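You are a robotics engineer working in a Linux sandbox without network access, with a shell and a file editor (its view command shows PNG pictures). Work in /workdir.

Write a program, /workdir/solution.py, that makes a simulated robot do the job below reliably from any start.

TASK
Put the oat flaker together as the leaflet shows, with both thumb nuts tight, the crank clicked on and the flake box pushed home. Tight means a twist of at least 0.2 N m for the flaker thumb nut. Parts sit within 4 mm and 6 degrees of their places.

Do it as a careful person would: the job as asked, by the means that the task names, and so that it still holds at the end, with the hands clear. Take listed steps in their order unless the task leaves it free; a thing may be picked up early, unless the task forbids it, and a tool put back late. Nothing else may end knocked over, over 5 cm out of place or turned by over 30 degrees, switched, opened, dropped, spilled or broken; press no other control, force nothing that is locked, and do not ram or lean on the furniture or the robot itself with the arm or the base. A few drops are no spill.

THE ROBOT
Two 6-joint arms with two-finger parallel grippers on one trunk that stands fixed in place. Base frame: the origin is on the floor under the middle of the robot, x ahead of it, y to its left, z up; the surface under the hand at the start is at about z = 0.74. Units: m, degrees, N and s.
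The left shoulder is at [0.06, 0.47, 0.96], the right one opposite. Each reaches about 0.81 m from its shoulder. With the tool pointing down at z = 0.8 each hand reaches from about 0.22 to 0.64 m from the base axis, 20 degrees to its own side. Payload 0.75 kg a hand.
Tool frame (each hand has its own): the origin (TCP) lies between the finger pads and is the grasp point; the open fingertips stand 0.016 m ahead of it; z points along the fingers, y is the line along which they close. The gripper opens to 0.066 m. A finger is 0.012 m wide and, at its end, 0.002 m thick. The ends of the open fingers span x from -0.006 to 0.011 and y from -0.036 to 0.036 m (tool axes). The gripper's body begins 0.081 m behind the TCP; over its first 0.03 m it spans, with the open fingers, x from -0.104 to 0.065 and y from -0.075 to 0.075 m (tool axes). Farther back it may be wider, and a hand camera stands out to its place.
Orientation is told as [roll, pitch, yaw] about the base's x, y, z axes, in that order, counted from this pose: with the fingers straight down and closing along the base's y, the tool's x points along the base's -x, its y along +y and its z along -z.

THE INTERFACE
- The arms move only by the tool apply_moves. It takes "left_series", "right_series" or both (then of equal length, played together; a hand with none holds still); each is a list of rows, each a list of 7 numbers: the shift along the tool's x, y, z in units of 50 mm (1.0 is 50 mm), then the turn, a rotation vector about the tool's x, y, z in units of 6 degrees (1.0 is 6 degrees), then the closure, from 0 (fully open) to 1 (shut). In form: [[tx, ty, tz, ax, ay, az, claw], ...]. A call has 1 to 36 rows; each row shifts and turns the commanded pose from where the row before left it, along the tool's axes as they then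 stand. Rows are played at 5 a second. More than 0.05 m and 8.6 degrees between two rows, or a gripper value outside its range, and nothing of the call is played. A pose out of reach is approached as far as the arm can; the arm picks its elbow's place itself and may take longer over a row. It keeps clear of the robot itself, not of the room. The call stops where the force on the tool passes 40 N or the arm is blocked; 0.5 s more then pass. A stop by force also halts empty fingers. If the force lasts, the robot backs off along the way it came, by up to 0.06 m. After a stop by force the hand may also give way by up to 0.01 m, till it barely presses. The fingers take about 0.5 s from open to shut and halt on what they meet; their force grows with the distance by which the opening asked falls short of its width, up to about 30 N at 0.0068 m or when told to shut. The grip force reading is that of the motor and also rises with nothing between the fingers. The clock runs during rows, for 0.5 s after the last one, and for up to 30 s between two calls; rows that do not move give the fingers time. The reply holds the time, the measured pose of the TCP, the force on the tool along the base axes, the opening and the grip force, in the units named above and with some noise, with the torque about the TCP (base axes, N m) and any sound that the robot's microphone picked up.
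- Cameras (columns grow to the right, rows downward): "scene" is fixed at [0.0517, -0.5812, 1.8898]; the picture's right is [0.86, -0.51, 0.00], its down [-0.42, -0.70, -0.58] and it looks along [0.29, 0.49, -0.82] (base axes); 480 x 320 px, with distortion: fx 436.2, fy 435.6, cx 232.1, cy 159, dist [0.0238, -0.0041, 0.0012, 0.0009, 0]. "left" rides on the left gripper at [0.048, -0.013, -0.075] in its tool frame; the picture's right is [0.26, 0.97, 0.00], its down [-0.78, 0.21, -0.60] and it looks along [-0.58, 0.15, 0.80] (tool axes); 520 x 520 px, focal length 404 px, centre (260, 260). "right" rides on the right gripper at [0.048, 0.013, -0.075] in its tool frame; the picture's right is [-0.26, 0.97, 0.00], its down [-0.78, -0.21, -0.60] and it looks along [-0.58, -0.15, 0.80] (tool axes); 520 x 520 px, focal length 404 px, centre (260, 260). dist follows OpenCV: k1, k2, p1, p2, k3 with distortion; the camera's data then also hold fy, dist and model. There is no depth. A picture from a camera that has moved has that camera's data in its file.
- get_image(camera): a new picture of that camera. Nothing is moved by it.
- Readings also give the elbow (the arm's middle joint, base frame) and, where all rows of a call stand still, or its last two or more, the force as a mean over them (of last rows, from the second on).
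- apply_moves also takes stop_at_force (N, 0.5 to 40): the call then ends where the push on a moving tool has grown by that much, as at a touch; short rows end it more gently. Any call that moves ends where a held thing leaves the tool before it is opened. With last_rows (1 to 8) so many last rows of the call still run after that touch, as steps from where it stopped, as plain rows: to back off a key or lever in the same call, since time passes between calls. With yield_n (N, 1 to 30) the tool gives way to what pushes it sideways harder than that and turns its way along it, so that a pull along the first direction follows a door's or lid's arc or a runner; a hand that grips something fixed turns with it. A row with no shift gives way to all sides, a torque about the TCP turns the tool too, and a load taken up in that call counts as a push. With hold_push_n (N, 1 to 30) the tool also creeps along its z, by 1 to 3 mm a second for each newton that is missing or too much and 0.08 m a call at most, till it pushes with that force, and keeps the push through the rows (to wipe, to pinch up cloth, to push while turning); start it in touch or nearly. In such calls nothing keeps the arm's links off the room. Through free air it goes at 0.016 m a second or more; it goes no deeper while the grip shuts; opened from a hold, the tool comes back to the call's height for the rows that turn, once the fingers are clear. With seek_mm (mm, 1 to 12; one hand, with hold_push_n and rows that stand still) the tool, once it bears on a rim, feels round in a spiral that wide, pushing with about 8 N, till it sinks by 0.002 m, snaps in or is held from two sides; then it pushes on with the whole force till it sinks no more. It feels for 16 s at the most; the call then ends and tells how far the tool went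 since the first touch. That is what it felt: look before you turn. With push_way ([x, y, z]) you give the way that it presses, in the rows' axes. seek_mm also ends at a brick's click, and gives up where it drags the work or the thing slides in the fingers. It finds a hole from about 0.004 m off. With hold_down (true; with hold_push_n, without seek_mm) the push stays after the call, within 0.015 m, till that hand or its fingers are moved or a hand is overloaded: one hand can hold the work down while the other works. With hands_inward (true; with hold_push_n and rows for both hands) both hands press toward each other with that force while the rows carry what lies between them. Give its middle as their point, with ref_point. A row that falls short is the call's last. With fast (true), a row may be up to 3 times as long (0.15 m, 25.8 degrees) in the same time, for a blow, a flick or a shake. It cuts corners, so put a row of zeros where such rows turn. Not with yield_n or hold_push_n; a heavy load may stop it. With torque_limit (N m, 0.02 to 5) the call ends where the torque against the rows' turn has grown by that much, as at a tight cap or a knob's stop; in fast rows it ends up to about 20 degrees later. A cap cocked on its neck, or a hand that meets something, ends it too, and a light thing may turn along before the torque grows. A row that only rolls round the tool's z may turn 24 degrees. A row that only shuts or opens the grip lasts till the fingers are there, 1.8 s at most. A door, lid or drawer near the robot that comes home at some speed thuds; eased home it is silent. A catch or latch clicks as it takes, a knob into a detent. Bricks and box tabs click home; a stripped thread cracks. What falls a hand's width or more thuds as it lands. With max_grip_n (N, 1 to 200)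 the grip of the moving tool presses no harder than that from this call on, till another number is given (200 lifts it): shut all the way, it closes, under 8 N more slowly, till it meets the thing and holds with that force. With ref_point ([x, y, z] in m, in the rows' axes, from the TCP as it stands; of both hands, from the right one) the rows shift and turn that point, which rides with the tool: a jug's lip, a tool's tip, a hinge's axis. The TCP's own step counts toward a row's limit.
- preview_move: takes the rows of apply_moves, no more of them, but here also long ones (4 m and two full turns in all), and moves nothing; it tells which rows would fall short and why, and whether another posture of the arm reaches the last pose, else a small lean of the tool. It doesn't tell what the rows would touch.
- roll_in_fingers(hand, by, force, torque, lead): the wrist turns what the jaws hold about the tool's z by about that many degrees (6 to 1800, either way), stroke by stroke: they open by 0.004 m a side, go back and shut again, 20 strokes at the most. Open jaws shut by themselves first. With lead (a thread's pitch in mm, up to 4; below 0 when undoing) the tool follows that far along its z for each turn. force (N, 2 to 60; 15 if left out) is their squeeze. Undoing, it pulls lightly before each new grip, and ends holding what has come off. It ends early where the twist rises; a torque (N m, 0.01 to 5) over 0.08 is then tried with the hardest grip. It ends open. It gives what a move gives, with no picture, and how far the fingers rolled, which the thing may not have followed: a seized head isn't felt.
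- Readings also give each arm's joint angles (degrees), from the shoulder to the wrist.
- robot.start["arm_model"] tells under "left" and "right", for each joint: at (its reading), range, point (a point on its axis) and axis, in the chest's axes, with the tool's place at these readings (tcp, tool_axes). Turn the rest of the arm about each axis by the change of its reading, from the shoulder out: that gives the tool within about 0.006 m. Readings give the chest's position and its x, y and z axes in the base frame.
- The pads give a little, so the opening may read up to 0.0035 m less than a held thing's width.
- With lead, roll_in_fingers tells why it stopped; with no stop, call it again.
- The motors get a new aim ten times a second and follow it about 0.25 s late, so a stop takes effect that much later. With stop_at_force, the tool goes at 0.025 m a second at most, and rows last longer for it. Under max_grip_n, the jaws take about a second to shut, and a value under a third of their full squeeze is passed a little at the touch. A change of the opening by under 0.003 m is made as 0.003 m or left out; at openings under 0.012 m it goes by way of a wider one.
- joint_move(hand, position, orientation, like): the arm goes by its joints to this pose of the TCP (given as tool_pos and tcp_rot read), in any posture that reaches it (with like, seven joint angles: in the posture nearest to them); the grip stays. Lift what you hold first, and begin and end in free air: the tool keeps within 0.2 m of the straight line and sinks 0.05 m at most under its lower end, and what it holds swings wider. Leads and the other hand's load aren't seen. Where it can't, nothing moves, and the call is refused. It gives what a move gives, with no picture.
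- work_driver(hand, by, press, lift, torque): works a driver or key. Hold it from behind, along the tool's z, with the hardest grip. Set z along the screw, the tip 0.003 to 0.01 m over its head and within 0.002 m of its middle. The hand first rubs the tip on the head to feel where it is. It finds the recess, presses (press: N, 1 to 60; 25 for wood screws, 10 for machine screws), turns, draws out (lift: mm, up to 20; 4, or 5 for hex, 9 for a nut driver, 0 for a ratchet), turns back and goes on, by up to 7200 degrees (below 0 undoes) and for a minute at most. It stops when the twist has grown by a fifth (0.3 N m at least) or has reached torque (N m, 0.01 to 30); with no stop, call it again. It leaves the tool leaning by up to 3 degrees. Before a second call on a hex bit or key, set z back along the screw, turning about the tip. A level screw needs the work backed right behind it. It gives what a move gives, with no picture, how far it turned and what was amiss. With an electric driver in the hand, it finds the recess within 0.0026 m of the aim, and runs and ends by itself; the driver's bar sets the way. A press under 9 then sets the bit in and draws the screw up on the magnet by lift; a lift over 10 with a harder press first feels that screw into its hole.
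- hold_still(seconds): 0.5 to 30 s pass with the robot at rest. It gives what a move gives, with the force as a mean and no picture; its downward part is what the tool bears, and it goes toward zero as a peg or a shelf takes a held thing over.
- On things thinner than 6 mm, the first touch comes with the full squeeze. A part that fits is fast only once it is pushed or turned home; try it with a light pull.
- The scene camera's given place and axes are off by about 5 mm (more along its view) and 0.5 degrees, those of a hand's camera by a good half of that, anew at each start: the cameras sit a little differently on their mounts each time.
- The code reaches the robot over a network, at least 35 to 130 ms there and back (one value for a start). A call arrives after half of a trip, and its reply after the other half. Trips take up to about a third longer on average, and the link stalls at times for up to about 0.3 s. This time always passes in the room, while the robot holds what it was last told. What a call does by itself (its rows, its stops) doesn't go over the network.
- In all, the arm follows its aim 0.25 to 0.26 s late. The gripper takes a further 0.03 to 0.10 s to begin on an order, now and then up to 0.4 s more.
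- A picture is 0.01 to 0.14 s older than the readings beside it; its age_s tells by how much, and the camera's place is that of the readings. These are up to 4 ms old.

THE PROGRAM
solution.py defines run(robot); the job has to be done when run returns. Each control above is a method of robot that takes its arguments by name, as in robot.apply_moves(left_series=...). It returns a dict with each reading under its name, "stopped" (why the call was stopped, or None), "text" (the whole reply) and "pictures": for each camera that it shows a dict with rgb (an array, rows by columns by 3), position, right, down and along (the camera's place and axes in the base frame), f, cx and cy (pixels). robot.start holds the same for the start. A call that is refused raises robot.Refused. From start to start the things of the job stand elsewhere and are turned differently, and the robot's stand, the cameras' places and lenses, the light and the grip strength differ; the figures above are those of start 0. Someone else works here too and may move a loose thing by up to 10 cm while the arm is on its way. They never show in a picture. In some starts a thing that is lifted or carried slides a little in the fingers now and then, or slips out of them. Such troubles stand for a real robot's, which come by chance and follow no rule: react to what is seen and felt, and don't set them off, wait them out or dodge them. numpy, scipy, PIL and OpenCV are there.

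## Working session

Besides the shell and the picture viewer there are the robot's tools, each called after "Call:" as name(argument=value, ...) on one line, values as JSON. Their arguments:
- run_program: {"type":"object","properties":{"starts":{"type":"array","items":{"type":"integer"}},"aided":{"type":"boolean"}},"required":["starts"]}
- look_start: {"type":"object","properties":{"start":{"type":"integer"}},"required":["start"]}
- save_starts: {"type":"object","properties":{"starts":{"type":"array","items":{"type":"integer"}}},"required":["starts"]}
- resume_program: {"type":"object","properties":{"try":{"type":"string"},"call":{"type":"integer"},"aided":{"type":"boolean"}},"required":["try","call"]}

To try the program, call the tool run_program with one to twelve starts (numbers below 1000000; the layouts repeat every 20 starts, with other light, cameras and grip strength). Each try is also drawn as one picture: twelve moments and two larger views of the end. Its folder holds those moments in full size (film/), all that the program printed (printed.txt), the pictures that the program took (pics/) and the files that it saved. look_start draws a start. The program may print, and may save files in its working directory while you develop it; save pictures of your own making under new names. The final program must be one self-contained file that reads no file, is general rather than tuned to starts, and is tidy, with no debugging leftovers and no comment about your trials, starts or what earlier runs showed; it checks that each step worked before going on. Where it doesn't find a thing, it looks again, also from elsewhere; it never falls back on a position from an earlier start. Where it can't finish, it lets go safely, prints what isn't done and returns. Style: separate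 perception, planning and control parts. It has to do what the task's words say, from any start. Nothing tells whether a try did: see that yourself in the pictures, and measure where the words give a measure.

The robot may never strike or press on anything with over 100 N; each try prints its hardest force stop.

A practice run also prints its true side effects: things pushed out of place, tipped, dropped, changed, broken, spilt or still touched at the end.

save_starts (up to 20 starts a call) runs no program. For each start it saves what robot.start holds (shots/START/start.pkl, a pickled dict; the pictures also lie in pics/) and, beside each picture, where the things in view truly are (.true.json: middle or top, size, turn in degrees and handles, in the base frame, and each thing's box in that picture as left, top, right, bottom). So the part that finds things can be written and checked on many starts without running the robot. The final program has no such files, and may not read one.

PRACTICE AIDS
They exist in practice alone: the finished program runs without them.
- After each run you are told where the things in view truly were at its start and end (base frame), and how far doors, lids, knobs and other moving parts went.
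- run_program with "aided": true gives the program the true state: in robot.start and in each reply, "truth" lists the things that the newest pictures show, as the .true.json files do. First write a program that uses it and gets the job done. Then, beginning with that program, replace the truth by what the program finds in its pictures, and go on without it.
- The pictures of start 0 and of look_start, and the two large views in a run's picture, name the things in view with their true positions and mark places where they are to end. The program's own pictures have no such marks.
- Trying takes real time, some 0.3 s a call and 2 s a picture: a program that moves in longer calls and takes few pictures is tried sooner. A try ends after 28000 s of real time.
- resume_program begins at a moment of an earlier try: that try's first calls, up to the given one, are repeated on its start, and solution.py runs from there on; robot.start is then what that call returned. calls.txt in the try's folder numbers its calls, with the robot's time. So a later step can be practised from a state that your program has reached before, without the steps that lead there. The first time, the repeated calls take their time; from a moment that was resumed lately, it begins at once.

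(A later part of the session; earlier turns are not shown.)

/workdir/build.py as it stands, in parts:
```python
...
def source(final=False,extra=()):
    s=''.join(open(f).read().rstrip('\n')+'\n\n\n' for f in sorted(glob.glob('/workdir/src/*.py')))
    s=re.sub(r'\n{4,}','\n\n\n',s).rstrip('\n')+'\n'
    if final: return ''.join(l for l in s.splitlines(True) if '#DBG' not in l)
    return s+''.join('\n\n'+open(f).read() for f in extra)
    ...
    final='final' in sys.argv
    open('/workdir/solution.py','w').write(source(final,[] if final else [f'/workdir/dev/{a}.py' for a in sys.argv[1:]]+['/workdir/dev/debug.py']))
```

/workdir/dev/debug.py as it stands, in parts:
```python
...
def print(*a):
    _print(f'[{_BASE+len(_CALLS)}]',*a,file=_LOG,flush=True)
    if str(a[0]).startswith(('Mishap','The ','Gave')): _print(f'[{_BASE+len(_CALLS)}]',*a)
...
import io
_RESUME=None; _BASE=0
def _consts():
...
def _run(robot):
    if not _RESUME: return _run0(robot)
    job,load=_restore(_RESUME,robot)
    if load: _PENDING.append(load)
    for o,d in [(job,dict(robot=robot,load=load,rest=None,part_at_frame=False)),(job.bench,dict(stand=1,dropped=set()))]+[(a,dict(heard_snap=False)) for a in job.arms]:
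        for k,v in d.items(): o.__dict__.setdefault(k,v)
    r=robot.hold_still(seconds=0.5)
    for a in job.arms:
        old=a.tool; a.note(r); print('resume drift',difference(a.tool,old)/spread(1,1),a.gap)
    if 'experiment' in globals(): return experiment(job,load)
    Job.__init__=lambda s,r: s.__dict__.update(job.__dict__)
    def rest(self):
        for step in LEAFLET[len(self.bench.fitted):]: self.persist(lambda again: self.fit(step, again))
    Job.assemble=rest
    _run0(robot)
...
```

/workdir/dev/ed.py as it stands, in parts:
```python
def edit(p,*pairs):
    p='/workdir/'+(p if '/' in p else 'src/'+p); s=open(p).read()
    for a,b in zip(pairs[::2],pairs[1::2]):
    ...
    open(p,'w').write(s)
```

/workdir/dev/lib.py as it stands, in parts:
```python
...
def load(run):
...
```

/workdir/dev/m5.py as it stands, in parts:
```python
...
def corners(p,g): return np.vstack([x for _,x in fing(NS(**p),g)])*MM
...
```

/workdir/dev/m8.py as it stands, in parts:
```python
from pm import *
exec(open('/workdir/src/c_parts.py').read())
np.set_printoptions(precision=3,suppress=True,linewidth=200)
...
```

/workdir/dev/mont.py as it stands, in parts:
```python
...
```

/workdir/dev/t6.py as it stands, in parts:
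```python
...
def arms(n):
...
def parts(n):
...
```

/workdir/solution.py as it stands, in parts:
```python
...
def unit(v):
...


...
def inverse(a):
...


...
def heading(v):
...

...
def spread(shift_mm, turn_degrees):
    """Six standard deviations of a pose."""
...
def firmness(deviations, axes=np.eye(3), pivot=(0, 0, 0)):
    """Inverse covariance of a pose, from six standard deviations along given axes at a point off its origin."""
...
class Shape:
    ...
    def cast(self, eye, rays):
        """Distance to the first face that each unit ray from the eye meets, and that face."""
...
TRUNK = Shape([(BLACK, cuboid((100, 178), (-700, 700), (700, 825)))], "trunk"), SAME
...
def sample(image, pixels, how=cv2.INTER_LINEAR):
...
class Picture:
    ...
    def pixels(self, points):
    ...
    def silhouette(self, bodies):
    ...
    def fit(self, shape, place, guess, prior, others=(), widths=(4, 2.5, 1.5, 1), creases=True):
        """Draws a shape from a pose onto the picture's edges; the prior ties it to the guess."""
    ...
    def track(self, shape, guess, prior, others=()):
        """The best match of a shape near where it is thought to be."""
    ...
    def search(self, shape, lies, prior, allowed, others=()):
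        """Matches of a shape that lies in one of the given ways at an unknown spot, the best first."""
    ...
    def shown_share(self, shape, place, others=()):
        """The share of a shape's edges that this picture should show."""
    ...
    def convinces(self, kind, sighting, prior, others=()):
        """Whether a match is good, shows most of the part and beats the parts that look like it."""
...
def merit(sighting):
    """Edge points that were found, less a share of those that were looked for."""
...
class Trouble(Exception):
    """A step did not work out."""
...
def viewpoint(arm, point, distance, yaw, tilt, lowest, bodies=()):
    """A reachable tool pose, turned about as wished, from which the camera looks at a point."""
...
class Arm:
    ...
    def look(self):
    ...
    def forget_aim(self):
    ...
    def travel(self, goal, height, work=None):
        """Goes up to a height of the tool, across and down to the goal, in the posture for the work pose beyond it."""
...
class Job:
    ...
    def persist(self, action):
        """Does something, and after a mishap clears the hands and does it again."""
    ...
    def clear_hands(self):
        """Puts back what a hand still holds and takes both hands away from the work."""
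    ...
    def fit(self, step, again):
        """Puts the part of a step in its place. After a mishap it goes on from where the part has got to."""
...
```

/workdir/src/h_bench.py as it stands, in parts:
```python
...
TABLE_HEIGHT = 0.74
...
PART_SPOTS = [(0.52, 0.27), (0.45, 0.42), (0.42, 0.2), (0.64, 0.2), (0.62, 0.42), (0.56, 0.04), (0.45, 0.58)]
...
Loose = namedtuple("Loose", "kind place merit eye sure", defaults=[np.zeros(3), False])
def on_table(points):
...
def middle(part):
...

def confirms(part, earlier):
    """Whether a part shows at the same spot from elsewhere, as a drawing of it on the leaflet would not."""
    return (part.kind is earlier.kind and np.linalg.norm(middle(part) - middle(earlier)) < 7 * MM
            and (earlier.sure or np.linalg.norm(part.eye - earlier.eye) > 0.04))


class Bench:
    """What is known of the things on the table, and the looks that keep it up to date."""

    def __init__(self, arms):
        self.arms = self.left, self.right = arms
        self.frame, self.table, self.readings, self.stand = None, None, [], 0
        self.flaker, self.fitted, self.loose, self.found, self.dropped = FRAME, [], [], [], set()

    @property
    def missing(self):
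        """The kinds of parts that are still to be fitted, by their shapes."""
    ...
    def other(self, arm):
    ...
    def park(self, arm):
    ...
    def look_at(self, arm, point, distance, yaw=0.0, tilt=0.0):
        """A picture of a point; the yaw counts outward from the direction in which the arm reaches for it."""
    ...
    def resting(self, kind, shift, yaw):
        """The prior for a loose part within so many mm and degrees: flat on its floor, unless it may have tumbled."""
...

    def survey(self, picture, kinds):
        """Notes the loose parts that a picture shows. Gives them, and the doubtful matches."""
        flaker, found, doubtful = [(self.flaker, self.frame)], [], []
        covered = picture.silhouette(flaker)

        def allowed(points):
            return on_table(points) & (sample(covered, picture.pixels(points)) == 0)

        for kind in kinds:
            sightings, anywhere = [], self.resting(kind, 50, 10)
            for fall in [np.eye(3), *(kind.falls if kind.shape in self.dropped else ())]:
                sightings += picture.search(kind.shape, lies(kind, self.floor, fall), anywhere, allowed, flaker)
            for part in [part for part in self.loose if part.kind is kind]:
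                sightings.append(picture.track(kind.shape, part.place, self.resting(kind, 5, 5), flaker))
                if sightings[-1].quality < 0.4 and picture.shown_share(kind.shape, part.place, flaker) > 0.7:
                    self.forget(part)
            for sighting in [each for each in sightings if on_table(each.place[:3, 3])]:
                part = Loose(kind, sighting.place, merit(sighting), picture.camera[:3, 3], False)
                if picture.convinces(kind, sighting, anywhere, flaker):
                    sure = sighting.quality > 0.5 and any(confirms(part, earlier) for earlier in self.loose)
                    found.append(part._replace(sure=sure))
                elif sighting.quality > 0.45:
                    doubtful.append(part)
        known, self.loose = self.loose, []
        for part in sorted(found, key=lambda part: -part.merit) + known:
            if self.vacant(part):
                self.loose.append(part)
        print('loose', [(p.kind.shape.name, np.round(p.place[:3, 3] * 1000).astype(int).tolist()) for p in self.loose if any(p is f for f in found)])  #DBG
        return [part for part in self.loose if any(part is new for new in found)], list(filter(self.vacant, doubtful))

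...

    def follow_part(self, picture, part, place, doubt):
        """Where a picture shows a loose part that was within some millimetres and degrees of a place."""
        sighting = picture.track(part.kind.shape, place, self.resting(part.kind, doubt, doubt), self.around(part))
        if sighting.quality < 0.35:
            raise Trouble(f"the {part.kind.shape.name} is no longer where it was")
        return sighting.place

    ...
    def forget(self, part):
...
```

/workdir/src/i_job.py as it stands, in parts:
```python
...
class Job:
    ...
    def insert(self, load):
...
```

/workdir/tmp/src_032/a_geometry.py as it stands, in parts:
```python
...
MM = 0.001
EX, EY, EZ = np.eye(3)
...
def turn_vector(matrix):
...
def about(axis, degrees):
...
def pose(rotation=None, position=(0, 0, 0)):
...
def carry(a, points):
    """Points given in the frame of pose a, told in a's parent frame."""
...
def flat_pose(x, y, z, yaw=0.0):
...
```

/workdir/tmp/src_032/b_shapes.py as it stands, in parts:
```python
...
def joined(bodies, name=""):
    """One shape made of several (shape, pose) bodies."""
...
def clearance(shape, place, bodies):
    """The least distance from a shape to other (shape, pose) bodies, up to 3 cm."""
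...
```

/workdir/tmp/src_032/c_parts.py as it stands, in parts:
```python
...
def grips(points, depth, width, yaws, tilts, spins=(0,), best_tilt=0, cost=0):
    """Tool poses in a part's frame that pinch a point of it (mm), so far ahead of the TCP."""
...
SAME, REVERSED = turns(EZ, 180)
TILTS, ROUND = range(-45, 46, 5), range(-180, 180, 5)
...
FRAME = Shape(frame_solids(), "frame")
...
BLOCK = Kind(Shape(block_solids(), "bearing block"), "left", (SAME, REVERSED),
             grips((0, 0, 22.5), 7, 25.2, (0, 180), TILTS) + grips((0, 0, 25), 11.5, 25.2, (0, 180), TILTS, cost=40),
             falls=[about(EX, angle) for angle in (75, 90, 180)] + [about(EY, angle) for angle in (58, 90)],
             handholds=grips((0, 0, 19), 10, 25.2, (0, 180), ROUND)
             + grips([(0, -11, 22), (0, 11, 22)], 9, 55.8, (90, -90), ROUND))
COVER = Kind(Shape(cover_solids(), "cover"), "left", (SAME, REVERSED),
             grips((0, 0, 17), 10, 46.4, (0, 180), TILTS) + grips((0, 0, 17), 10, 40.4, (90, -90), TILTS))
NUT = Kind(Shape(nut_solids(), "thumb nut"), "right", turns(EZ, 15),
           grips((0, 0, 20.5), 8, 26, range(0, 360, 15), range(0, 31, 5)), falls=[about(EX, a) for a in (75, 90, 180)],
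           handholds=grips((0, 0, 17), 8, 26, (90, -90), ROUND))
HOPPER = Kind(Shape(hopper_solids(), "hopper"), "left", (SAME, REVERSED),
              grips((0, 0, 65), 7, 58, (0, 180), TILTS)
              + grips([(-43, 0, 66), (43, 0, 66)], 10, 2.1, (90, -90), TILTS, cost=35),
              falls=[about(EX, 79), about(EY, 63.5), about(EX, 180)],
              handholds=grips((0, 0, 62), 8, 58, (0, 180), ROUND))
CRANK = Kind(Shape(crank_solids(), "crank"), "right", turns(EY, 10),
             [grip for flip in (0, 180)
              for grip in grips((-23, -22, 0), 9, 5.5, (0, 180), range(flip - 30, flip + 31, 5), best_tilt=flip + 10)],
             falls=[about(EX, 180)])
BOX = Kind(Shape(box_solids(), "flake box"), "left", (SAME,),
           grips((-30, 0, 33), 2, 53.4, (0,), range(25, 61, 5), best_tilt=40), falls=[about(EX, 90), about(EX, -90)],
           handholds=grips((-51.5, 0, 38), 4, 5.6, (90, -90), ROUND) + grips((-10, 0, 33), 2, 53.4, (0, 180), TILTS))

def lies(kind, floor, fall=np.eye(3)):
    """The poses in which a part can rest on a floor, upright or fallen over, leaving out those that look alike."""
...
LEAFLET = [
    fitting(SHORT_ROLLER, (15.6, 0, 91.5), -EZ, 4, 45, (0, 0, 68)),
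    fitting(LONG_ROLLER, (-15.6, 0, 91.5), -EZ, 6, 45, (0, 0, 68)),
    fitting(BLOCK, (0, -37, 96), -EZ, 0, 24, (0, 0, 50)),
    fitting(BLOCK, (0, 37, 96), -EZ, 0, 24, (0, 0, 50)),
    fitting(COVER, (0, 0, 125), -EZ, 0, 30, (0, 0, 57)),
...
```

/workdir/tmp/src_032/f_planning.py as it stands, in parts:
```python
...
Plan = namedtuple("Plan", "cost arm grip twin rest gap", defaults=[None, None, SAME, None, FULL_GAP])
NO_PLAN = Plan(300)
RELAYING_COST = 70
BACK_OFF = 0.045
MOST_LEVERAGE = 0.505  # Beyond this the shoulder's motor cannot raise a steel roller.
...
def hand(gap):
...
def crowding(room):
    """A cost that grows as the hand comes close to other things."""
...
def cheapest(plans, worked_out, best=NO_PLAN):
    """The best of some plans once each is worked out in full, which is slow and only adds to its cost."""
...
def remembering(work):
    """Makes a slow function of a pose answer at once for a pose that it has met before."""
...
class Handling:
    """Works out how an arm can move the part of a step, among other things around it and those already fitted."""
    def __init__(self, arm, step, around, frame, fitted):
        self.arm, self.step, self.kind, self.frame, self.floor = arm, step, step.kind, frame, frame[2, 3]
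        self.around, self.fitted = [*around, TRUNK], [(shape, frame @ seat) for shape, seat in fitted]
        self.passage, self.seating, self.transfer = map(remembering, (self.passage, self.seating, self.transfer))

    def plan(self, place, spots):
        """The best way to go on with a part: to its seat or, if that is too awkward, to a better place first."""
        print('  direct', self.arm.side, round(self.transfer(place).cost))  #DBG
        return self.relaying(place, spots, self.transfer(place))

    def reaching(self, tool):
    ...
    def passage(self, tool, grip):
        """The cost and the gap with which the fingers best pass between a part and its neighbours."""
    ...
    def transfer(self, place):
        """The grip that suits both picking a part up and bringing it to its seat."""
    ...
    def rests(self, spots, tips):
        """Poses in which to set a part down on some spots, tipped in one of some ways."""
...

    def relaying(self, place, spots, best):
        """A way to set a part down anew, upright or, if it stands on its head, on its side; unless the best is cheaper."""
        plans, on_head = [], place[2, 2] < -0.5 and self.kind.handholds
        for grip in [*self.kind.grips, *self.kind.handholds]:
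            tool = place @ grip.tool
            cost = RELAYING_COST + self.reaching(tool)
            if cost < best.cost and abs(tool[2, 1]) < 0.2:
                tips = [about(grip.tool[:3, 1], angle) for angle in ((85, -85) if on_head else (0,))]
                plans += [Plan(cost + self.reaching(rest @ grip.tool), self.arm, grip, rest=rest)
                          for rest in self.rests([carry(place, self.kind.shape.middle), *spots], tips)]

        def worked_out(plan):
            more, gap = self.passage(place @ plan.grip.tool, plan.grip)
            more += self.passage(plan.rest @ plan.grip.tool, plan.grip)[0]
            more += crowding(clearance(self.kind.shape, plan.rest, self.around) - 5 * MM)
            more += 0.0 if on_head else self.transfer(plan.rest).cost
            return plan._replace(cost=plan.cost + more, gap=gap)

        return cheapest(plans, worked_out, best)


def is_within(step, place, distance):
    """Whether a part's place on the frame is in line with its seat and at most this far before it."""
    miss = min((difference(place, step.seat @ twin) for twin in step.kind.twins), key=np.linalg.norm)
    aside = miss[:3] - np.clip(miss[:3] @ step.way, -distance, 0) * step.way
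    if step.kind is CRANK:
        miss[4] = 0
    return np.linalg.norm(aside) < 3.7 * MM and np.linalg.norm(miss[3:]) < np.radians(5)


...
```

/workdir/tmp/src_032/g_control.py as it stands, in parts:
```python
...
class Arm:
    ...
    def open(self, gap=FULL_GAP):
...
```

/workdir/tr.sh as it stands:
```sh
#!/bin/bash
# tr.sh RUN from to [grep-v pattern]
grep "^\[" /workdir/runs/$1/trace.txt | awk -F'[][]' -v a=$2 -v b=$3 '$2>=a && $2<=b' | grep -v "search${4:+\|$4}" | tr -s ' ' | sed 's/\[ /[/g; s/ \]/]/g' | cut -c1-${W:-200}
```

```bash
cd /workdir/dev && cat >> lib.py <<'EOF'
def checkpoint(run,call):
    d={k:v for k,v in globals().items() if isinstance(v,(Shape,Kind,type))}
    d.update({f'{k}.shape':v.shape for k,v in list(d.items()) if isinstance(v,Kind)}); d.update({f'step{i}':s for i,s in enumerate(LEAFLET)}); d['robot']=None
    class U(pickle.Unpickler):
        def persistent_load(s,k): return d[k]
    return U(open(f'/workdir/runs/{run}/ck_{call}.pkl','rb')).load()[0]
EOF
cat t12.py; cd ..; W=170 ./tr.sh 032_start35 606 611 "cam\|held \[" | tail -22; W=170 ./tr.sh 032_start29 928 934 "cam\|held \[" | tail -14
```

```text
from t6 import *
import lib
rec=[]
lib.print=lambda *a: rec.append(a)
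def go(i,cases):
    row=[]; t=time.time()
    for n,fr in cases:
        A=dict(zip(('left','right'),arms(n))); P=parts(n); frame=flat_pose(fr[0],fr[1],.74,fr[2]); st=LEAFLET[i]; rec.clear()
        me=[p for p in P if p.kind is st.kind]
        if not me: row.append('-'); continue
        later={s.kind.shape for s in LEAFLET[i+1:]}
        H=Handling(A[st.kind.side],st,[(FRAME,frame)]+[(p.kind.shape,p.place) for p in P if p is not me[0] and p.kind.shape in later],frame,[(s.kind.shape,s.seat@(pose(about(EY,-90)) if s.kind is CRANK else SAME)) for s in LEAFLET[:i]])
        p=H.plan(me[0].place,[middle(p) for p in P if p.kind.shape not in later and p.kind.shape.radius>.7*st.kind.shape.radius])
        row.append(f"{p.cost:.0f}"+('' if p is NO_PLAN else ('R' if p.rest is not None else '')+(f'g{(p.gap-p.grip.width)*1000:.0f}' if p.gap<opening(p.grip) else '')+(f'c{p.grip.cost:.0f}' if p.grip.cost>24 else '')))
    print(st.kind.shape.name,' '.join(row),f'| {(time.time()-t)/len(cases):.1f}s',flush=True)
ALL=[(n,(.425,.02,0)) for n in range(20)]
ODD=[(4,(x,y,a)) for x,y,a in ((.39,0,0),(.40,-.02,13),(.40,0.05,-10),(.425,.08,0),(.425,.12,0),(.425,0.05,-12),(.425,0.05,12))]
if __name__=='__main__': exec(sys.argv[1])
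[606] pic144 track flaker q0.61 s250 at [430.3 59.3 741.] 0.4 [-0.9 -0.1 0.1 -0. 0.1 0.2]
[606] pic144 track thumb nut q0.60 s52 at [391.1 95.9 874.4] -0.2 [-0.3 -0.1 0.3 -0.2 -0.6 -0.6]
[606] pic145 track flaker q0.00 s0 at [431.2 59.4 740.9] 0.2 [0. 0. 0. 0. 0. 0.]
[606] inspect thumb nut None [-0.4 -0.1 0.3 -0.2 -0.6 -0.3] [0. 0. 0. 0. 0. 0.]
[606] CHECKPOINT fit thumb nut
[609] pic146 track thumb nut q0.67 s24 at [324.4 -183.8 758.4] -170.4 [-0. -0.4 0.5 -1.7 -0. -1.4]
[609] pic146 track crank q0.72 s62 at [413.7 -93.8 754.5] -10.1 [0.3 0.1 -0.1 0. -0. -0.1]
[609] loose [('crank', [414, -94, 755]), ('thumb nut', [325, -184, 758])]
[611] pic147 track thumb nut q0.65 s28 at [324.7 -182.6 757.] -170.4 [-0. 1. -0.7 4.2 0.6 0.3]
[611] pic147 track crank q0.75 s74 at [413.3 -93.4 754.6] -10.0 [-0.3 0.4 -0.1 -0. 0. 0.1]
[611] loose [('crank', [413, -93, 755]), ('thumb nut', [325, -181, 753]), ('thumb nut', [198, -145, 757])]
[611] direct right 300
[611] direct left 300
[611] Mishap: no way to hold the thumb nut was found.
[928] pic211 track flaker q0.66 s477 at [442.9 15.5 738.3] 3.8 [3.6 -4.3 -1.6 -0. -0.5 -2.4]
[928] pic211 track flaker q0.66 s477 at [442.9 15.5 738.3] 3.8 [3.6 -4.3 -1.6 -0. -0.5 -2.4]
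[930] pic212 track hopper q0.11 s28 at [601.1 164.5 733.9] 1.8 [-11.4 -4.4 -9. 4.1 1.1 -4.2]
[930] pic212 track flake box q0.69 s150 at [539.9 273. 745.4] -0.3 [-0.1 -0.5 1.2 -0.1 0.1 -0.]
[930] loose [('flake box', [540, 273, 745]), ('hopper', [622, 133, 755])]
[932] pic213 track hopper q0.83 s135 at [621.8 133.1 755.7] -86.8 [-0.2 0.5 0.5 0.3 -0.7 0.7]
[932] pic213 track flake box q0.80 s120 at [539.3 273. 745.6] -0.2 [-0.4 -0.1 0.1 0. 0. 0.1]
[932] loose [('hopper', [622, 133, 756]), ('flake box', [539, 273, 746])]
[934] pic214 track hopper q0.66 s134 at [623.3 134. 753.5] -89.9 [1.6 0.8 -2.3 -0.1 1.2 -0.4]
[934] pic214 track flake box q0.71 s74 at [539.8 272.9 744.7] -0.5 [0.5 -0. -1. 0.1 -0.1 -0.3]
[934] loose [('hopper', [623, 134, 753]), ('flake box', [540, 274, 743])]
[934] direct left 300
[934] direct right 300
[934] Mishap: no way to hold the hopper was found.
```

```bash
cd /workdir/dev && cat t6.py | head -40; cat > t20.py <<'EOF'
from t6 import *
import lib
lib.print=lambda *a: None
def case(n,i,fall,rng,far=.04):
    A=arms(n); P=parts(n); frame=flat_pose(.425,.035,.74,0); st=LEAFLET[i]
    me=[p for p in P if p.kind is st.kind]
    if not me: return None
    later={s.kind.shape for s in LEAFLET[i+1:]}
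    fitted=[(s.kind.shape,s.seat@(pose(about(EY,-90)) if s.kind is CRANK else SAME)) for s in LEAFLET[:i]]
    around=[(FL(i,fitted),frame)]+[(p.kind.shape,p.place) for p in P if p is not me[0] and p.kind.shape in later]
    for _ in range(100):
        R=about(EZ,rng.uniform(-180,180))@fall; a=rng.uniform(0,6.3); c=middle(me[0])+rng.uniform(0,far)*np.array([np.cos(a),np.sin(a),0])
        place=pose(R,(*(c-R@st.kind.shape.middle)[:2],.7435-(st.kind.shape.corners@R[2]).min()))
        if clearance(st.kind.shape,place,around)>.001: break
    spots=[middle(p) for p in P if (p is me[0] or p.kind.shape not in later) and p.kind.shape.radius>.7*st.kind.shape.radius]
    A=A if st.kind.side=='left' else A[::-1]
    return [Handling(a,st,around,frame,fitted) for a in A],place,spots
_F={}
def FL(i,fitted):
    if i not in _F: _F[i]=joined([(FRAME,SAME),*fitted])
    return _F[i]
def go(i,fall,ns=range(20),seed=0,far=.04):
    row=[]; t=time.time()
    for n in ns:
        c=case(n,i,fall,np.random.default_rng(seed*100+n),far)
        if not c: continue
        for k,H in enumerate(c[0]):
            p=H.plan(*c[1:])
            if p is not NO_PLAN: break
        row.append('NO' if p is NO_PLAN else f"{p.cost:.0f}"+'o'*k+('R' if p.rest is not None else ''))
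    print(LEAFLET[i].kind.shape.name,np.round(np.degrees(turn_vector(fall))),' '.join(row),f'| no {row.count("NO")} | {(time.time()-t)/len(row):.1f}s',flush=True)
if __name__=='__main__': exec(sys.argv[1])
EOF
(timeout 550 python t20.py "[go(i,f) for i in (2,5) for f in [np.eye(3),*LEAFLET[i].kind.falls]]" > /tmp/a1.txt &  timeout 550 python t20.py "[go(i,f) for i in (7,8,9) for f in [np.eye(3),*LEAFLET[i].kind.falls]]" > /tmp/a2.txt; wait); cat /tmp/a1.txt /tmp/a2.txt
```

```text
from lib import *
import re,ast
class FakeRobot: pass
def arms(n):
    r=FakeRobot(); r.start=pickle.load(open(f'/workdir/shots/{n}/start.pkl','rb')); return Arm(r,'left'),Arm(r,'right')
T={}
for l in open('/workdir/tmp/truth.txt'):
    if not l.startswith(' '): cur=l.strip()
    else:
        m=re.match(r'\s*(\d+) (\[.*?\]) (\[.*?\]) (\S+)',l)
        if m: T.setdefault((cur,int(m[1])),[]).append((np.array(ast.literal_eval(m[2])),float(m[4])))
def parts(n):
    out=[]
    for name,kind,dy in (('short-axle roller',SHORT_ROLLER,0),('long-axle roller',LONG_ROLLER,0),('bearing block',BLOCK,90),('flaker cover',COVER,90),('flaker thumb nut',NUT,0),('hopper',HOPPER,90),('crank',CRANK,0),('flake box',BOX,90)):
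        for p,yaw in T.get((name,n),[]):
            if kind.side=='right': yaw=T.get(('flaker fittings tray',n),[(0,-90)])[0][1]+90
            R=about(EZ,yaw+dy); out.append(Loose(kind,pose(R,p-R@kind.shape.middle),1))
    return out
if __name__=='__main__':
  for n,fr in ((15,(.43,.06,0)),(9,(.43,.0,-5)),(2,(.43,.02,4)),(10,(.435,0.03,8)))[:int(sys.argv[2])]:
    A=dict(zip(('left','right'),arms(n))); P=parts(n); frame=flat_pose(fr[0],fr[1],.74,fr[2])
    for i in eval(sys.argv[1]):
        t=time.time(); st=LEAFLET[i]
        try: plan_transfer(A[st.kind.side],st,P[i].place,[(FRAME,frame)]+[(p.kind.shape,p.place) for p in P[i+1:]],frame,[(s.kind.shape,frame@s.seat) for s in LEAFLET[:i]])
        except Trouble as e: print(e)
        if time.time()-t>3: print('   ',round(time.time()-t,1),'s')
bearing block [0. 0. 0.] 26 26 26 96R 40 26 26 40 26 26 26 26 26 31 26 26 26 27 31 31 | no 0 | 0.5s
bearing block [75.  0.  0.] 121R 121R 122R 121R 121R 121R 121R 121R 121R 131R 133R 154R 121R 121R NO 124R 170R 200R 121R 121R | no 1 | 2.5s
bearing block [90.  0.  0.] 154R 243R 153R 149R 143R 143R 143R NO 143R 195R 179R 185R 143R 144R NO 146R NO NO 146R 143R | no 4 | 2.3s
bearing block [180.   0.   0.] 131R 143R 131R 194R 135R 135R 138R 141R 135R 218R 131R 201R 131R 135R 164R 131R 133R 135R 147R 140R | no 0 | 2.3s
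bearing block [ 0. 58.  0.] 40 40 33 67 56 32 41 33 50 95 33 66 46 55 68 44 95 81 35 34 | no 0 | 0.3s
bearing block [ 0. 90.  0.] 140 98 86 125 108 86 109 86 NO 194 211 NO 98 108 167 154 123 169 159R 102 | no 2 | 1.3s
thumb nut [0. 0. 0.] 37 37 37 37 37 37 37 37 37 37 37 37 37 37 37 37 37 37 37 37 | no 0 | 0.3s
thumb nut [75.  0.  0.] 57 57 146 150R 203 132R 64 57 106 211 186R 60 77 57 156 57 57 144R 65 57 | no 0 | 3.2s
thumb nut [90.  0.  0.] 154R 154R 232R 232R NO 165R 162R 154R 164R 276R 251R 154R 167R 154R 251R 154R 154R 201R 164R 154R | no 1 | 7.4s
thumb nut [180.   0.   0.] 131R 131R 144R 131R 131R 144R 146R 131R 141R 290R 175R 133R 138R 137R 251R 131R 131R 164R 141R 139R | no 0 | 1.2s
hopper [0. 0. 0.] 23 23 23 23 23 23 23 23 23 25 23 46 23 23 23 23 23 25 23 23 | no 0 | 0.1s
hopper [79.  0.  0.] NO 105 102 102 103 NO 113 NO 102 NO 178 103 102 NO NO NO NO NO 102 114 | no 9 | 0.5s
hopper [ 0. 64.  0.] 171R 152R 123 38 63 42 100 47 208R 47 47 55 83 42 38 38 217R 45 243R 212R | no 0 | 0.4s
hopper [180.   0.   0.] 131R 141R 201R 131R 141R 177R 131R 131R 257R 257R 257R 160R 135R 141R 257R 131R NO 257R 208R 206R | no 1 | 0.8s
crank [0. 0. 0.] 23 23 23 47 23 23 23 23 23 23 23 23 23 23 23 23 37 23 23 23 | no 0 | 0.2s
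crank [180.   0.   0.] 63 63 56 77 56 56 62 63 56 56 65 58 56 56 56 56 79 56 56 56 | no 0 | 0.3s
flake box [0. 0. 0.] 23 33 23 23 73 23 33 23 23 93R 93R 23 23 81 58 23 23 93R 23 40 | no 0 | 0.5s
flake box [90.  0.  0.] 144R 140R 150R 140R 140R 184R 140R 140R 140R 250R 166R 140R 150R 162R 177R 140R 233R NO 140R 140R | no 1 | 0.9s
flake box [-90.  -0.  -0.] 145R 140R 170R 142R 140R 140R 140R 140R 140R 140R 140R 250R 148R 140R 140R 150R 140R 140R 140R 140R | no 0 | 0.9s
```

```bash
cd /workdir && cat dev/ed.py && cat > /tmp/e2.py <<'EOF'
import sys; sys.path.insert(0,'/workdir')
from dev.ed import edit
edit('f_planning.py',
'''        self.passage, self.seating, self.transfer = map(remembering, (self.passage, self.seating, self.transfer))
''','''        self.passage, self.seating = remembering(self.passage), remembering(self.seating)
        self.transfer, self.righting = remembering(self.transfer), remembering(self.righting)
''',
'''        """The best way to go on with a part: to its seat or, if that is too awkward, to a better place first."""
        print('  direct', self.arm.side, round(self.transfer(place).cost))  #DBG
        return self.relaying(place, spots, self.transfer(place))
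''','''        """The best way to go on with a part. If it is awkward to handle where it lies, it is first moved as it lies."""
        best = self.righting(place, spots)
        print('  direct', self.arm.side, round(self.transfer(place).cost), 'righting', round(best.cost))  #DBG
        if best.cost < AWKWARD:
            return best
        return self.relaying(place, spots, lambda grip: [place[:3, :3]], lambda rest: self.righting(rest, []).cost, best)

    def righting(self, place, spots):
        """The best way to bring a part to its seat, to stand it upright first, or to lay it down if it is on its head."""
        if place[2, 2] < -0.5 and self.kind.handholds:
            return self.relaying(place, spots, lambda grip: [about(grip.tool[:3, 1], angle) for angle in (85, -85)],
                                 lambda rest: 0.0, NO_PLAN)
        return self.relaying(place, spots, lambda grip: [np.eye(3)], lambda rest: self.transfer(rest).cost,
                             self.transfer(place))
''',
'RELAYING_COST = 70\n','RELAYING_COST, AWKWARD = 70, 190\n',
('''    def relaying(self, place, spots, best):''','''def is_within'''),
'''    def relaying(self, place, spots, tips, onward, best):
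        """A way to set a part down anew, given the tips for a grip and the cost from there on; or the best so far."""
        plans = []
        for grip in [*self.kind.grips, *self.kind.handholds]:
            tool = place @ grip.tool
            cost = RELAYING_COST + self.reaching(tool)
            if cost < best.cost and abs(tool[2, 1]) < 0.3:
                plans += [Plan(cost + self.reaching(rest @ grip.tool), self.arm, grip, rest=rest)
                          for rest in self.rests(spots or [carry(place, self.kind.shape.middle)], tips(grip))]

        def worked_out(plan):
            more, gap = self.passage(place @ plan.grip.tool, plan.grip)
            more += self.passage(plan.rest @ plan.grip.tool, plan.grip)[0]
            more += crowding(clearance(self.kind.shape, plan.rest, self.around) - 5 * MM)
            if plan.cost + more < best.cost:
                more += onward(plan.rest)
            return plan._replace(cost=plan.cost + more, gap=gap)

        return cheapest(plans, worked_out, best)


''')
edit('c_parts.py',
'''              handholds=grips((0, 0, 62), 8, 58, (0, 180), ROUND))''',
'''              handholds=grips((0, 0, 62), 8, 58, (0, 180), ROUND) + grips((0, 0, 12), 8, 29.8, (90, -90), ROUND))''',
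'''             + grips([(0, -11, 22), (0, 11, 22)], 9, 55.8, (90, -90), ROUND))''',
'''             + grips([(0, -11, 22), (0, 11, 22)], 9, 55.8, (90, -90), ROUND)
             + grips((-16.2, 0, 0), 10, 24.5, (90, -90), ROUND, spins=[90]))''')
EOF
python /tmp/e2.py && grep -n "def is_within" -B4 src/f_planning.py && cd dev && (timeout 570 python t20.py "[go(2,f) for f in BLOCK.falls]" > /tmp/a1.txt &  timeout 570 python t20.py "[go(i,f) for i in (7,9,5) for f in LEAFLET[i].kind.falls]" > /tmp/a2.txt; wait); cat /tmp/a1.txt /tmp/a2.txt
```

```text
def edit(p,*pairs):
    p='/workdir/'+(p if '/' in p else 'src/'+p); s=open(p).read()
    for a,b in zip(pairs[::2],pairs[1::2]):
        if isinstance(a,tuple): i=s.index(a[0]); j=s.index(a[1],i+1) if a[1] else len(s); s=s[:i]+b+s[j:]
        else: assert s.count(a)==1,(a,s.count(a)); s=s.replace(a,b)
    open(p,'w').write(s)
238-
239-        return cheapest(plans, worked_out, best)
240-
241-
242:def is_within(step, place, distance):
bearing block [75.  0.  0.] 121R 121R 122R 121R 121R 121R 121R 121R 121R 131R 133R 154R 121R 121R 200R 124R 171R 200R 121R 121R | no 0 | 2.7s
bearing block [90.  0.  0.] 154R 216R 153R 149R 143R 143R 143R 213R 143R 195R 179R 185R 143R 146R 232R 146R 235oR 228R 146R 143R | no 0 | 5.0s
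bearing block [180.   0.   0.] 131R 143R 131R 194R 135R 135R 138R 141R 135R 214R 131R 201R 131R 135R 164R 131R 183R 135R 147R 140R | no 0 | 3.2s
bearing block [ 0. 58.  0.] 40 40 33 67 56 32 41 33 50 95 33 66 46 55 68 44 95 81 35 34 | no 0 | 0.2s
bearing block [ 0. 90.  0.] 140 98 86 125 108 86 109 86 156R 167R 160R 156R 98 108 167 154 123 169 159R 102 | no 0 | 2.0s
hopper [79.  0.  0.] 172R 105 102 102 103 172R 113 141R 102 300R 178 103 102 173R 173R 166R 176R 177R 102 114 | no 0 | 2.2s
hopper [ 0. 64.  0.] 171R 152R 123 38 63 42 100 47 112R 47 47 55 83 42 38 38 119R 45 113R 112R | no 0 | 0.9s
hopper [180.   0.   0.] 131R 131R 131R 131R 131R 131R 131R 131R 131R 163R 131R 134R 131R 131R 131R 131R 172R 131R 131R 138R | no 0 | 0.8s
flake box [90.  0.  0.] 144R 140R 150R 140R 140R 184R 140R 140R 140R 210R 166R 140R 150R 162R 177R 140R 210R 210R 140R 140R | no 0 | 1.5s
flake box [-90.  -0.  -0.] 145R 140R 170R 142R 140R 140R 140R 140R 140R 140R 140R 210R 148R 140R 140R 150R 140R 140R 140R 140R | no 0 | 1.0s
thumb nut [75.  0.  0.] 57 57 146 150R 134R 132R 64 57 106 211 186R 60 77 57 156 57 57 144R 65 57 | no 0 | 2.7s
thumb nut [90.  0.  0.] 154R 154R 224R 224R 232R 165R 162R 154R 164R 276R 250R 154R 167R 154R 251R 154R 154R 201R 164R 154R | no 0 | 8.1s
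thumb nut [180.   0.   0.] 131R 131R 144R 131R 131R 144R 146R 131R 141R 290R 175R 133R 138R 137R 251R 131R 131R 164R 141R 139R | no 0 | 1.5s
```

```bash
cd /workdir && cd dev && cat > t21.py <<'EOF'
from lib import *
for k in (BLOCK,NUT,HOPPER,BOX,CRANK,COVER):
  for name,G in (('grips',k.grips),('hand',k.handholds)):
    r=[clearance(hand(g.width+.002),g.tool,[(k.shape,SAME)])*1000 for g in G]
    s=''.join('.' if x>0 else 'o' if x>-1.5 else 'X' for x in r)
    if G: print(k.shape.name,name); [print('   ',s[i:i+72]) for i in range(0,len(s),72) if name=='hand' or set(s)!={'.'}]
EOF
python t21.py
```

```text
bearing block grips
bearing block hand
    ........................................................................
    ........................................................................
    ........................................................................
    ........................................................................
    ........................................................................
    ........................................................................
    ooooooooooooooooo....oooooooooooooooooooooooooooooooo....ooooooooooooooo
    ooooooooooooooooo....oooooooooooooooooooooooooooooooo....ooooooooooooooo
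thumb nut grips
thumb nut hand
    ........................................................................
    ........................................................................
hopper grips
hopper hand
    ........................................................................
    ........................................................................
    ....................ooXXXXXXXXXXXXXXXXXXXXXXXXXXXXXXXo..................
    ....................ooXXXXXXXXXXXXXXXXXXXXXXXXXXXXXXXo..................
flake box grips
flake box hand
    XXXXXXXXXXXXXXXXXXXXXXXXXXXXXXXXXXXXXXXXXXXXXXXXXXXXXXXXXXXXXXXXXXXXXXXX
    XXXXXXXXXXXXXXXXXXXXXXXXXXXXXXXXXXXXXXXXXXXXXXXXXXXXXXXXXXXXXXXXXXXXXXXX
    ......................................
crank grips
    Xo.......................o............oXo...........
cover grips
```

```bash
cd /workdir && cat > /tmp/e3.py <<'EOF'
import sys; sys.path.insert(0,'/workdir')
from dev.ed import edit
edit('c_parts.py',
'''grips((0, 0, 12), 8, 29.8, (90, -90), ROUND))''','''grips((0, 0, 12), 8, 29.8, (90, -90), range(90, 271, 5)))''',
'''grips((-51.5, 0, 38), 4, 5.6, (90, -90), ROUND)''','''grips((-49.6, 0, 44), 10, 9.3, (90, -90), TILTS)''',
'range(flip - 30, flip + 31, 5)','range(flip - 25, flip + 26, 5)')
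EOF
python /tmp/e3.py; cd dev; python t21.py | tail -8; python t12.py "go(8,ALL+ODD)"; python t20.py "go(9,BOX.falls[0],range(8)); go(7,HOPPER.falls[0],seed=1)"
```

```text
    ..
flake box grips
flake box hand
    ........................................................................
    ....
crank grips
    o................................o..........
cover grips
crank 23 23 23 23 23 23 23 23 23 23 23 23 23 23 23 23 23 23 23 23 23 23 23 23 23 23 23 | 0.1s
flake box [90.  0.  0.] 160R 140R 150R 140R 140R NO 140R 140R | no 1 | 0.3s
hopper [79.  0.  0.] 178R 103 118 102 178R 178R 102 133 178R NO 159 107 102 103 224R 178R 129 179R 142 103 | no 1 | 1.5s
```

```bash
cd /workdir && cat > /tmp/e4.py <<'EOF'
import sys; sys.path.insert(0,'/workdir')
from dev.ed import edit
edit('h_bench.py',
'''class Bench:
''','''def rules_out(other, part):
    """Whether a part cannot be where it seemed to be, since another stands there or would have hidden it."""
    eye, point = carry(inverse(other.place), [part.eye, middle(part)])
    depths, _ = other.kind.shape.cast(eye, unit(point - eye)[None])
    return apart(part, other) < 0.024 or depths[0] < np.linalg.norm(point - eye)


class Bench:
''',
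'''def confirms(part, earlier):''','''def apart(part, other):
    return np.linalg.norm(middle(part) - middle(other))


def confirms(part, earlier):''',
'np.linalg.norm(middle(part) - middle(earlier)) < 7 * MM','apart(part, earlier) < 7 * MM',
('''    def survey(self, picture, kinds):''','''    def follow_part('''),
'''    def search(self, picture, kind, allowed):
        """For each way in which a part may be lying, its matches in the allowed region of a picture."""
        return [picture.search(kind.shape, lies(kind, self.floor, fall), self.resting(kind, 50, 10), allowed,
                               [(self.flaker, self.frame)])
                for fall in [np.eye(3), *(kind.falls if kind.shape in self.dropped else ())]]

    def survey(self, picture, kinds):
        """Notes the loose parts that a picture shows. Gives them, and the doubtful matches."""
        flaker, found, doubtful = [(self.flaker, self.frame)], [], []
        covered = picture.silhouette(flaker)

        def allowed(points):
            return on_table(points) & (sample(covered, picture.pixels(points)) == 0)

        for kind in kinds:
            sightings = sum(self.search(picture, kind, allowed), [])
            for part in [part for part in self.loose if part.kind is kind]:
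                sightings.append(picture.track(kind.shape, part.place, self.resting(kind, 5, 5), flaker))
                if sightings[-1].quality < 0.4 and picture.shown_share(kind.shape, part.place, flaker) > 0.7:
                    self.forget(part)
            for sighting in [each for each in sightings if on_table(each.place[:3, 3])]:
                part = Loose(kind, sighting.place, merit(sighting), picture.camera[:3, 3], False)
                if picture.convinces(kind, sighting, self.resting(kind, 50, 10), flaker):
                    sure = sighting.quality > 0.5 and any(confirms(part, earlier) for earlier in self.loose)
                    found.append(part._replace(sure=sure))
                elif sighting.quality > 0.45:
                    doubtful.append(part)
        self.take_in(found)
        print('loose', [(p.kind.shape.name, np.round(p.place[:3, 3] * 1000).astype(int).tolist()) for p in self.loose if any(p is f for f in found)])  #DBG
        return [part for part in self.loose if any(part is new for new in found)], list(filter(self.vacant, doubtful))

    def take_in(self, found):
        """Adds parts to those that are known. Of two that rule each other out, the better match stays."""
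        known = [old for old in self.loose if all(new.kind is not old.kind or apart(new, old) > 0.024 for new in found)]
        self.loose = []
        for part in sorted(found + known, key=lambda each: -each.merit):
            if self.vacant(part):
                self.loose.append(part)

    def vacant(self, part):
        return not any(rules_out(other, part) for other in self.loose)

    def examine(self, arm, part):
        """Settles, from close by and three sides, how a part lies that may have tumbled; None if it is no such part."""
        kind, spot, pictures = part.kind, middle(part), []
        self.forget(part)
        for yaw in heading(spot - arm.chain.shoulder) + np.array([-50, 0, 50]):
            tool = viewpoint(arm, spot, 0.21, yaw, 5, TABLE_HEIGHT + 0.09, [*self.around(part), TRUNK])
            arm.travel(tool, self.safe_height)
            pictures.append(arm.look())
        guesses = [matches[0].place for picture in pictures
                   for matches in self.search(picture, kind, lambda points: np.linalg.norm(points - spot, axis=-1) < 0.025)
                   if matches]
        sightings = max(([picture.track(kind.shape, guess, firmness(spread(2, 1)), [(self.flaker, self.frame)])
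                          for picture in pictures] for guess in [part.place, *guesses]),
                        key=lambda each: sum(map(merit, each)))
        print('examined', kind.shape.name, [(round(s.quality, 2), round(s.support)) for s in sightings], sightings[1].place[:3, 3] * 1000, sightings[1].place[2, :3], 'was', part.place[2, :3])  #DBG
        if np.median([sighting.quality for sighting in sightings]) < 0.45:
            return None
        part = part._replace(place=max(sightings, key=merit).place)
        self.take_in([part])
        return part

    def find(self, kind):
        """Looks for a loose part, first where it was last seen and then all over the table."""
        first = 1 if kind.side == "left" else -1
        last = [middle(part)[:2] for part in self.loose if part.kind is kind]
        spots = [(x, y * side) for side in (first, -first) for x, y in PART_SPOTS]
        if last:
            spots = last + sorted(spots, key=lambda spot: np.linalg.norm(spot - last[0]))
        for yaw, (x, y) in itertools.product((15, -45), spots):
            for more_yaw, distance in ((0, 0.34), (-30, 0.27), (20, 0.3)):
                arm = self.left if y + 0.1 * first > 0 else self.right
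                kinds = [each for each in self.missing.values() if each is kind or each.side == arm.side]
                self.park(self.other(arm))
                point = np.array([max(x, 0.3), y, TABLE_HEIGHT + 0.02])
                picture = self.look_at(arm, point, distance, yaw + more_yaw, -10)
                found, doubtful = ([part for part in parts if part.kind is kind] for parts in self.survey(picture, kinds))
                if not found + doubtful:
                    break
                x, y, _ = middle((found + doubtful)[0])
                if found and found[0].sure:
                    part = self.examine(arm, found[0]) if kind.shape in self.dropped and kind.falls else found[0]
                    if part:
                        self.found.append(part)
                        return part
        self.dropped.add(kind.shape)
        raise Trouble(f"the {kind.shape.name} was not found")

''')
edit('dev/debug.py',
"(job.bench,dict(stand=1,dropped=set()))]","(job.bench,dict(stand=1,dropped=set(),found=[]))]",
'''    if 'experiment' in globals()''','''    if _LATER:
        for a in job.arms: a.forget_aim(); a.claw=0.0
        job.bench.dropped.add(LEAFLET[len(job.bench.fitted)].kind.shape)
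    if 'experiment' in globals()''',
'_RESUME=None; _BASE=0','_RESUME=None; _BASE=0; _LATER=False')
EOF
python /tmp/e4.py; cat > dev/res.py <<'EOF'
# res.py RUN CK[:CALL] [devfile..]  (CALL later than the checkpoint: the part of that step counts as dropped)
import sys,glob
sys.path.insert(0,'/workdir'); from build import source
ck,*later=sys.argv[2].split(':')
f=glob.glob(f'/workdir/runs/{sys.argv[1]}/ck_{ck}.pkl')[0]
import base64,zlib
s=source(False,[f'/workdir/dev/{a}.py' for a in sys.argv[3:]]+['/workdir/dev/debug.py'])
s+=f"\nimport base64,zlib\n_LATER={bool(later)}; _BASE={(later or [ck])[0]}; _RESUME=zlib.decompress(base64.b64decode({base64.b64encode(zlib.compress(open(f,'rb').read()))!r}))\n"
open('/workdir/solution.py','w').write(s); print(len(s))
EOF
cat > dev/one.py <<'EOF'
# dev only: fit just the next part
def experiment(job,load):
    step=LEAFLET[len(job.bench.fitted)]
    job.persist(lambda again: job.fit(step,again)); job.clear_hands()
EOF
python dev/res.py 032_start36 190:216 one; sed -n 213,219p runs/032_start36/calls.txt | cut -c1-150
```

```text
151507
213 342.0 s apply_moves
214 342.1 s get_image
215 344.4 s apply_moves
216 345.8 s apply_moves
217 346.6 s apply_moves
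218 347.3 s apply_moves
219 349.5 s apply_moves
```

Call:
resume_program(try="032_start36", call=216, aided=true)

```text
start 36: the program ran to its end; ended at 567 s after 106 calls; force stops 0; side effects: none; picture: runs/033_start36/film.png
truly, at the start (base frame, m): short-axle roller middle [0.546, -0.345, 0.759], turned -157.0 degrees; long-axle roller middle [0.48, -0.337, 0.759], turned 138.0 degrees; bearing block middle [0.339, 0.121, 0.758], turned -85.0 degrees; bearing block middle [0.333, 0.186, 0.758], turned -85.0 degrees; flaker cover middle [0.431, 0.152, 0.755], turned -85.0 degrees; hopper middle [0.537, 0.15, 0.78], turned 5.0 degrees; flake box middle [0.435, 0.251, 0.77], turned -85.0 degrees; flaker thumb nut middle [0.361, -0.375, 0.757], turned -109.0 degrees; flaker thumb nut middle [0.309, -0.357, 0.757], turned -109.0 degrees; crank middle [0.378, -0.304, 0.755], turned 161.0 degrees; flaker parts tray middle [0.433, 0.19, 0.745], turned -85.0 degrees; oat flaker frame middle [0.475, -0.07, 0.817], turned -90.0 degrees; flaker fittings tray middle [0.433, -0.337, 0.745], turned -109.0 degrees
truly, at the end (base frame, m): short-axle roller middle [0.446, -0.017, 0.832], turned 0.0 degrees; long-axle roller middle [0.416, -0.031, 0.832], turned 1.0 degrees; bearing block middle [0.432, -0.053, 0.851], turned -90.0 degrees; hopper middle [0.537, 0.15, 0.78], turned 5.0 degrees; flake box middle [0.435, 0.251, 0.77], turned -85.0 degrees; flaker thumb nut middle [0.36, -0.375, 0.757], turned -109.0 degrees; flaker thumb nut middle [0.308, -0.357, 0.757], turned -109.0 degrees; crank middle [0.377, -0.304, 0.755], turned 161.0 degrees; flaker fittings tray middle [0.432, -0.337, 0.745], turned -109.0 degrees; flaker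 parts tray middle [0.433, 0.19, 0.745], turned -85.0 degrees; brown gift box lid flap middle [0.415, -0.689, 0.741], turned to 0.0 degrees (shut 90.0, open 0.0); brown gift box left lid wing middle [0.315, -0.782, 0.741], turned to 0.0 degrees (shut 90.0, open 0.0); brown gift box lid middle [0.415, -0.785, 0.741], turned to 0.0 degrees (shut 90.0, open 0.0)
truly, parts that move: brown gift box lid flap turns from 90 (shut) to 0 (open) degrees: 0 at the start, 0 to 0 on the way, 0 at the end; brown gift box left lid wing turns from 90 (shut) to 0 (open) degrees: 0 at the start, 0 to 0 on the way, 0 at the end; brown gift box right lid wing turns from 90 (shut) to 0 (open) degrees: 0 at the start, 0 to 0 on the way, 0 at the end; brown gift box lid turns from 90 (shut) to 0 (open) degrees: 0 at the start, 0 to 0 on the way, 0 at the end
[243] Mishap: the bearing block is no longer where it was.
real 230s cpu 61s pics 29
```

```bash
cd /workdir && W=190 ./tr.sh 033_start36 216 300 "cam\|search\|track [hcf]" | awk '/track bearing/{l=$0; n++; next} {if(n&&n<4)print l; n=0; print}' | head -50
```

```text
[217] resume drift [113.44 -40.95 -92.65 2.16 -31.84 -119.6] 0.0656
[217] resume drift [-37.43 -407.96 116.55 35.87 35.61 -85.48] 0.066
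[217] CHECKPOINT fit bearing block
[221] loose [('cover', [434, 150, 745]), ('flake box', [449, 250, 746]), ('flake box', [454, 250, 745]), ('bearing block', [376, 258, 751])]
[223] pic1 track bearing block q0.20 s16 at [381.8 258.3 753.5] 95.8 [5.9 0.5 2.8 -1.3 0.4 0.2]
[223] loose [('cover', [434, 149, 743]), ('flake box', [448, 250, 745]), ('hopper', [542, 146, 742]), ('bearing block', [335, 184, 743]), ('bearing block', [350, 113, 741])]
[225] pic2 track bearing block q0.57 s43 at [349.4 116.7 741.8] 7.9 [-0.5 3.8 0.5 5.7 0.3 -1.1]
[225] loose [('cover', [433, 151, 744]), ('flake box', [448, 251, 745]), ('bearing block', [334, 185, 743]), ('bearing block', [350, 118, 741])]
[236] examined bearing block [(np.float64(0.62), 85), (np.float64(0.43), 61), (np.float64(0.46), 61)] [335.61 185.36 744.31] [0. -0.01 1.] was [-0. -0.02 1.]
[236] direct left 90 righting 90
[236] plan bearing block cost 90 width 25 gap 47 pick z [0.64 0.06 -0.77] x-174 m30 put z [0.64 0. -0.77] x-180 m5 
[243] pic7 track bearing block q0.01 s1 at [334.4 187.4 744.7] 5.9 [0. 0.2 0.7 -1.7 0.1 -0.]
[243] Mishap: the bearing block is no longer where it was.
[255] pic9 track bearing block q0.42 s31 at [349.7 117.2 741.4] 8.4 [0.1 -0.3 -0. -3.2 -0.2 0.5]
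[255] loose [('cover', [433, 150, 743]), ('hopper', [542, 148, 741]), ('flake box', [449, 251, 744]), ('bearing block', [347, 263, 756]), ('bearing block', [348, 129, 758])]
[257] pic10 track bearing block q0.20 s13 at [343.7 128.8 758.] -85.3 [-4.1 -0.4 0.1 2.4 2.2 -2.5]
[257] loose [('cover', [434, 150, 744]), ('flake box', [449, 250, 744]), ('bearing block', [346, 228, 751]), ('bearing block', [345, 131, 762])]
[259] pic11 track bearing block q0.34 s7 at [351.7 125.7 764.3] -100.7 [6.2 -5.1 2.1 2. 1.6 1.2]
[259] loose [('cover', [434, 150, 744]), ('flake box', [449, 250, 745]), ('hopper', [543, 148, 741]), ('bearing block', [339, 245, 744])]
[261] pic12 track bearing block q0.60 s29 at [337.4 245.9 742.7] -176.5 [-1.4 0.5 -0.8 1. 1.1 0.3]
[261] loose [('cover', [433, 150, 744]), ('hopper', [542, 148, 741]), ('bearing block', [354, 129, 752]), ('bearing block', [337, 246, 743])]
[263] pic13 track bearing block q0.53 s39 at [338. 246. 742.9] -176.8 [0.7 0. 0.1 -0.6 -1.8 -0.3]
[263] loose [('flake box', [447, 250, 746]), ('cover', [433, 150, 742]), ('bearing block', [349, 116, 743]), ('bearing block', [340, 246, 742])]
[265] pic14 track bearing block q0.46 s16 at [340. 247.6 741.9] -178.3 [-0.4 1.1 -0.1 -0.1 1.6 -0.2]
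[265] loose [('cover', [433, 151, 743]), ('bearing block', [352, 133, 757]), ('hopper', [540, 149, 742])]
[276] examined bearing block [(np.float64(0.58), 77), (np.float64(0.47), 67), (np.float64(0.53), 83)] [349.62 117.03 743.95] [-0. -0.01 1.] was [-0. 1. 0.01]
[276] direct left 95 righting 95
[276] plan bearing block cost 95 width 25 gap 47 pick z [0.64 0.07 -0.77] x-170 m34 put z [0.64 0. -0.77] x-180 m5 
[283] pic19 track bearing block q0.47 s93 at [349.5 119.6 743.2] 8.6 [0.2 0.1 0.2 0.6 0.3 0.]
[288] at grip [-0.26 -0.62 0.02 0.09 -0.13 0.14]
[291] pic20 track bearing block q0.33 s77 at [350.3 120.9 791.2] 9.4 [-1. -0.6 0.3 -1. 0.2 0.1]
[291] held [0.43 -0.42 -0.76 0.72 0.44 -0.53] gap 0.0244
[291] CHECKPOINT holding
[298] pic21 track bearing block q0.40 s95 at [433.4 -52.2 882.6] 0.2 [0.6 0.3 -2.1 0.7 -1.7 -0.1]
[298] held [1.38 -0.18 1.25 0.25 -1.29 -0.09] gap 0.0244
[299] pic22 track bearing block q0.43 s27 at [435.8 -52.7 882.] 0.1 [1. -1.4 -0.7 -0.1 -0.2 -0.]
[299] gauged [1.7 0.9 47. 0.6 -1.7 0.2] [-0.3 -1.2 2.]
```

```bash
cd /workdir/dev && cat ov.py && python ov.py 033_start36 4 7 9 11 14 16
```

```text
import sys,cv2,glob
from mont import montage
run=glob.glob('/workdir/runs/'+sys.argv[1])[0]; idx=sys.argv[2:]
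k=520 if len(idx)<=6 else 390
montage([cv2.resize(cv2.imread(f'{run}/ov/{i}.jpg'),(k,k),interpolation=cv2.INTER_AREA) for i in idx],min(len(idx),3 if k==520 else 4),'/workdir/tmp/a.jpg',idx)
```

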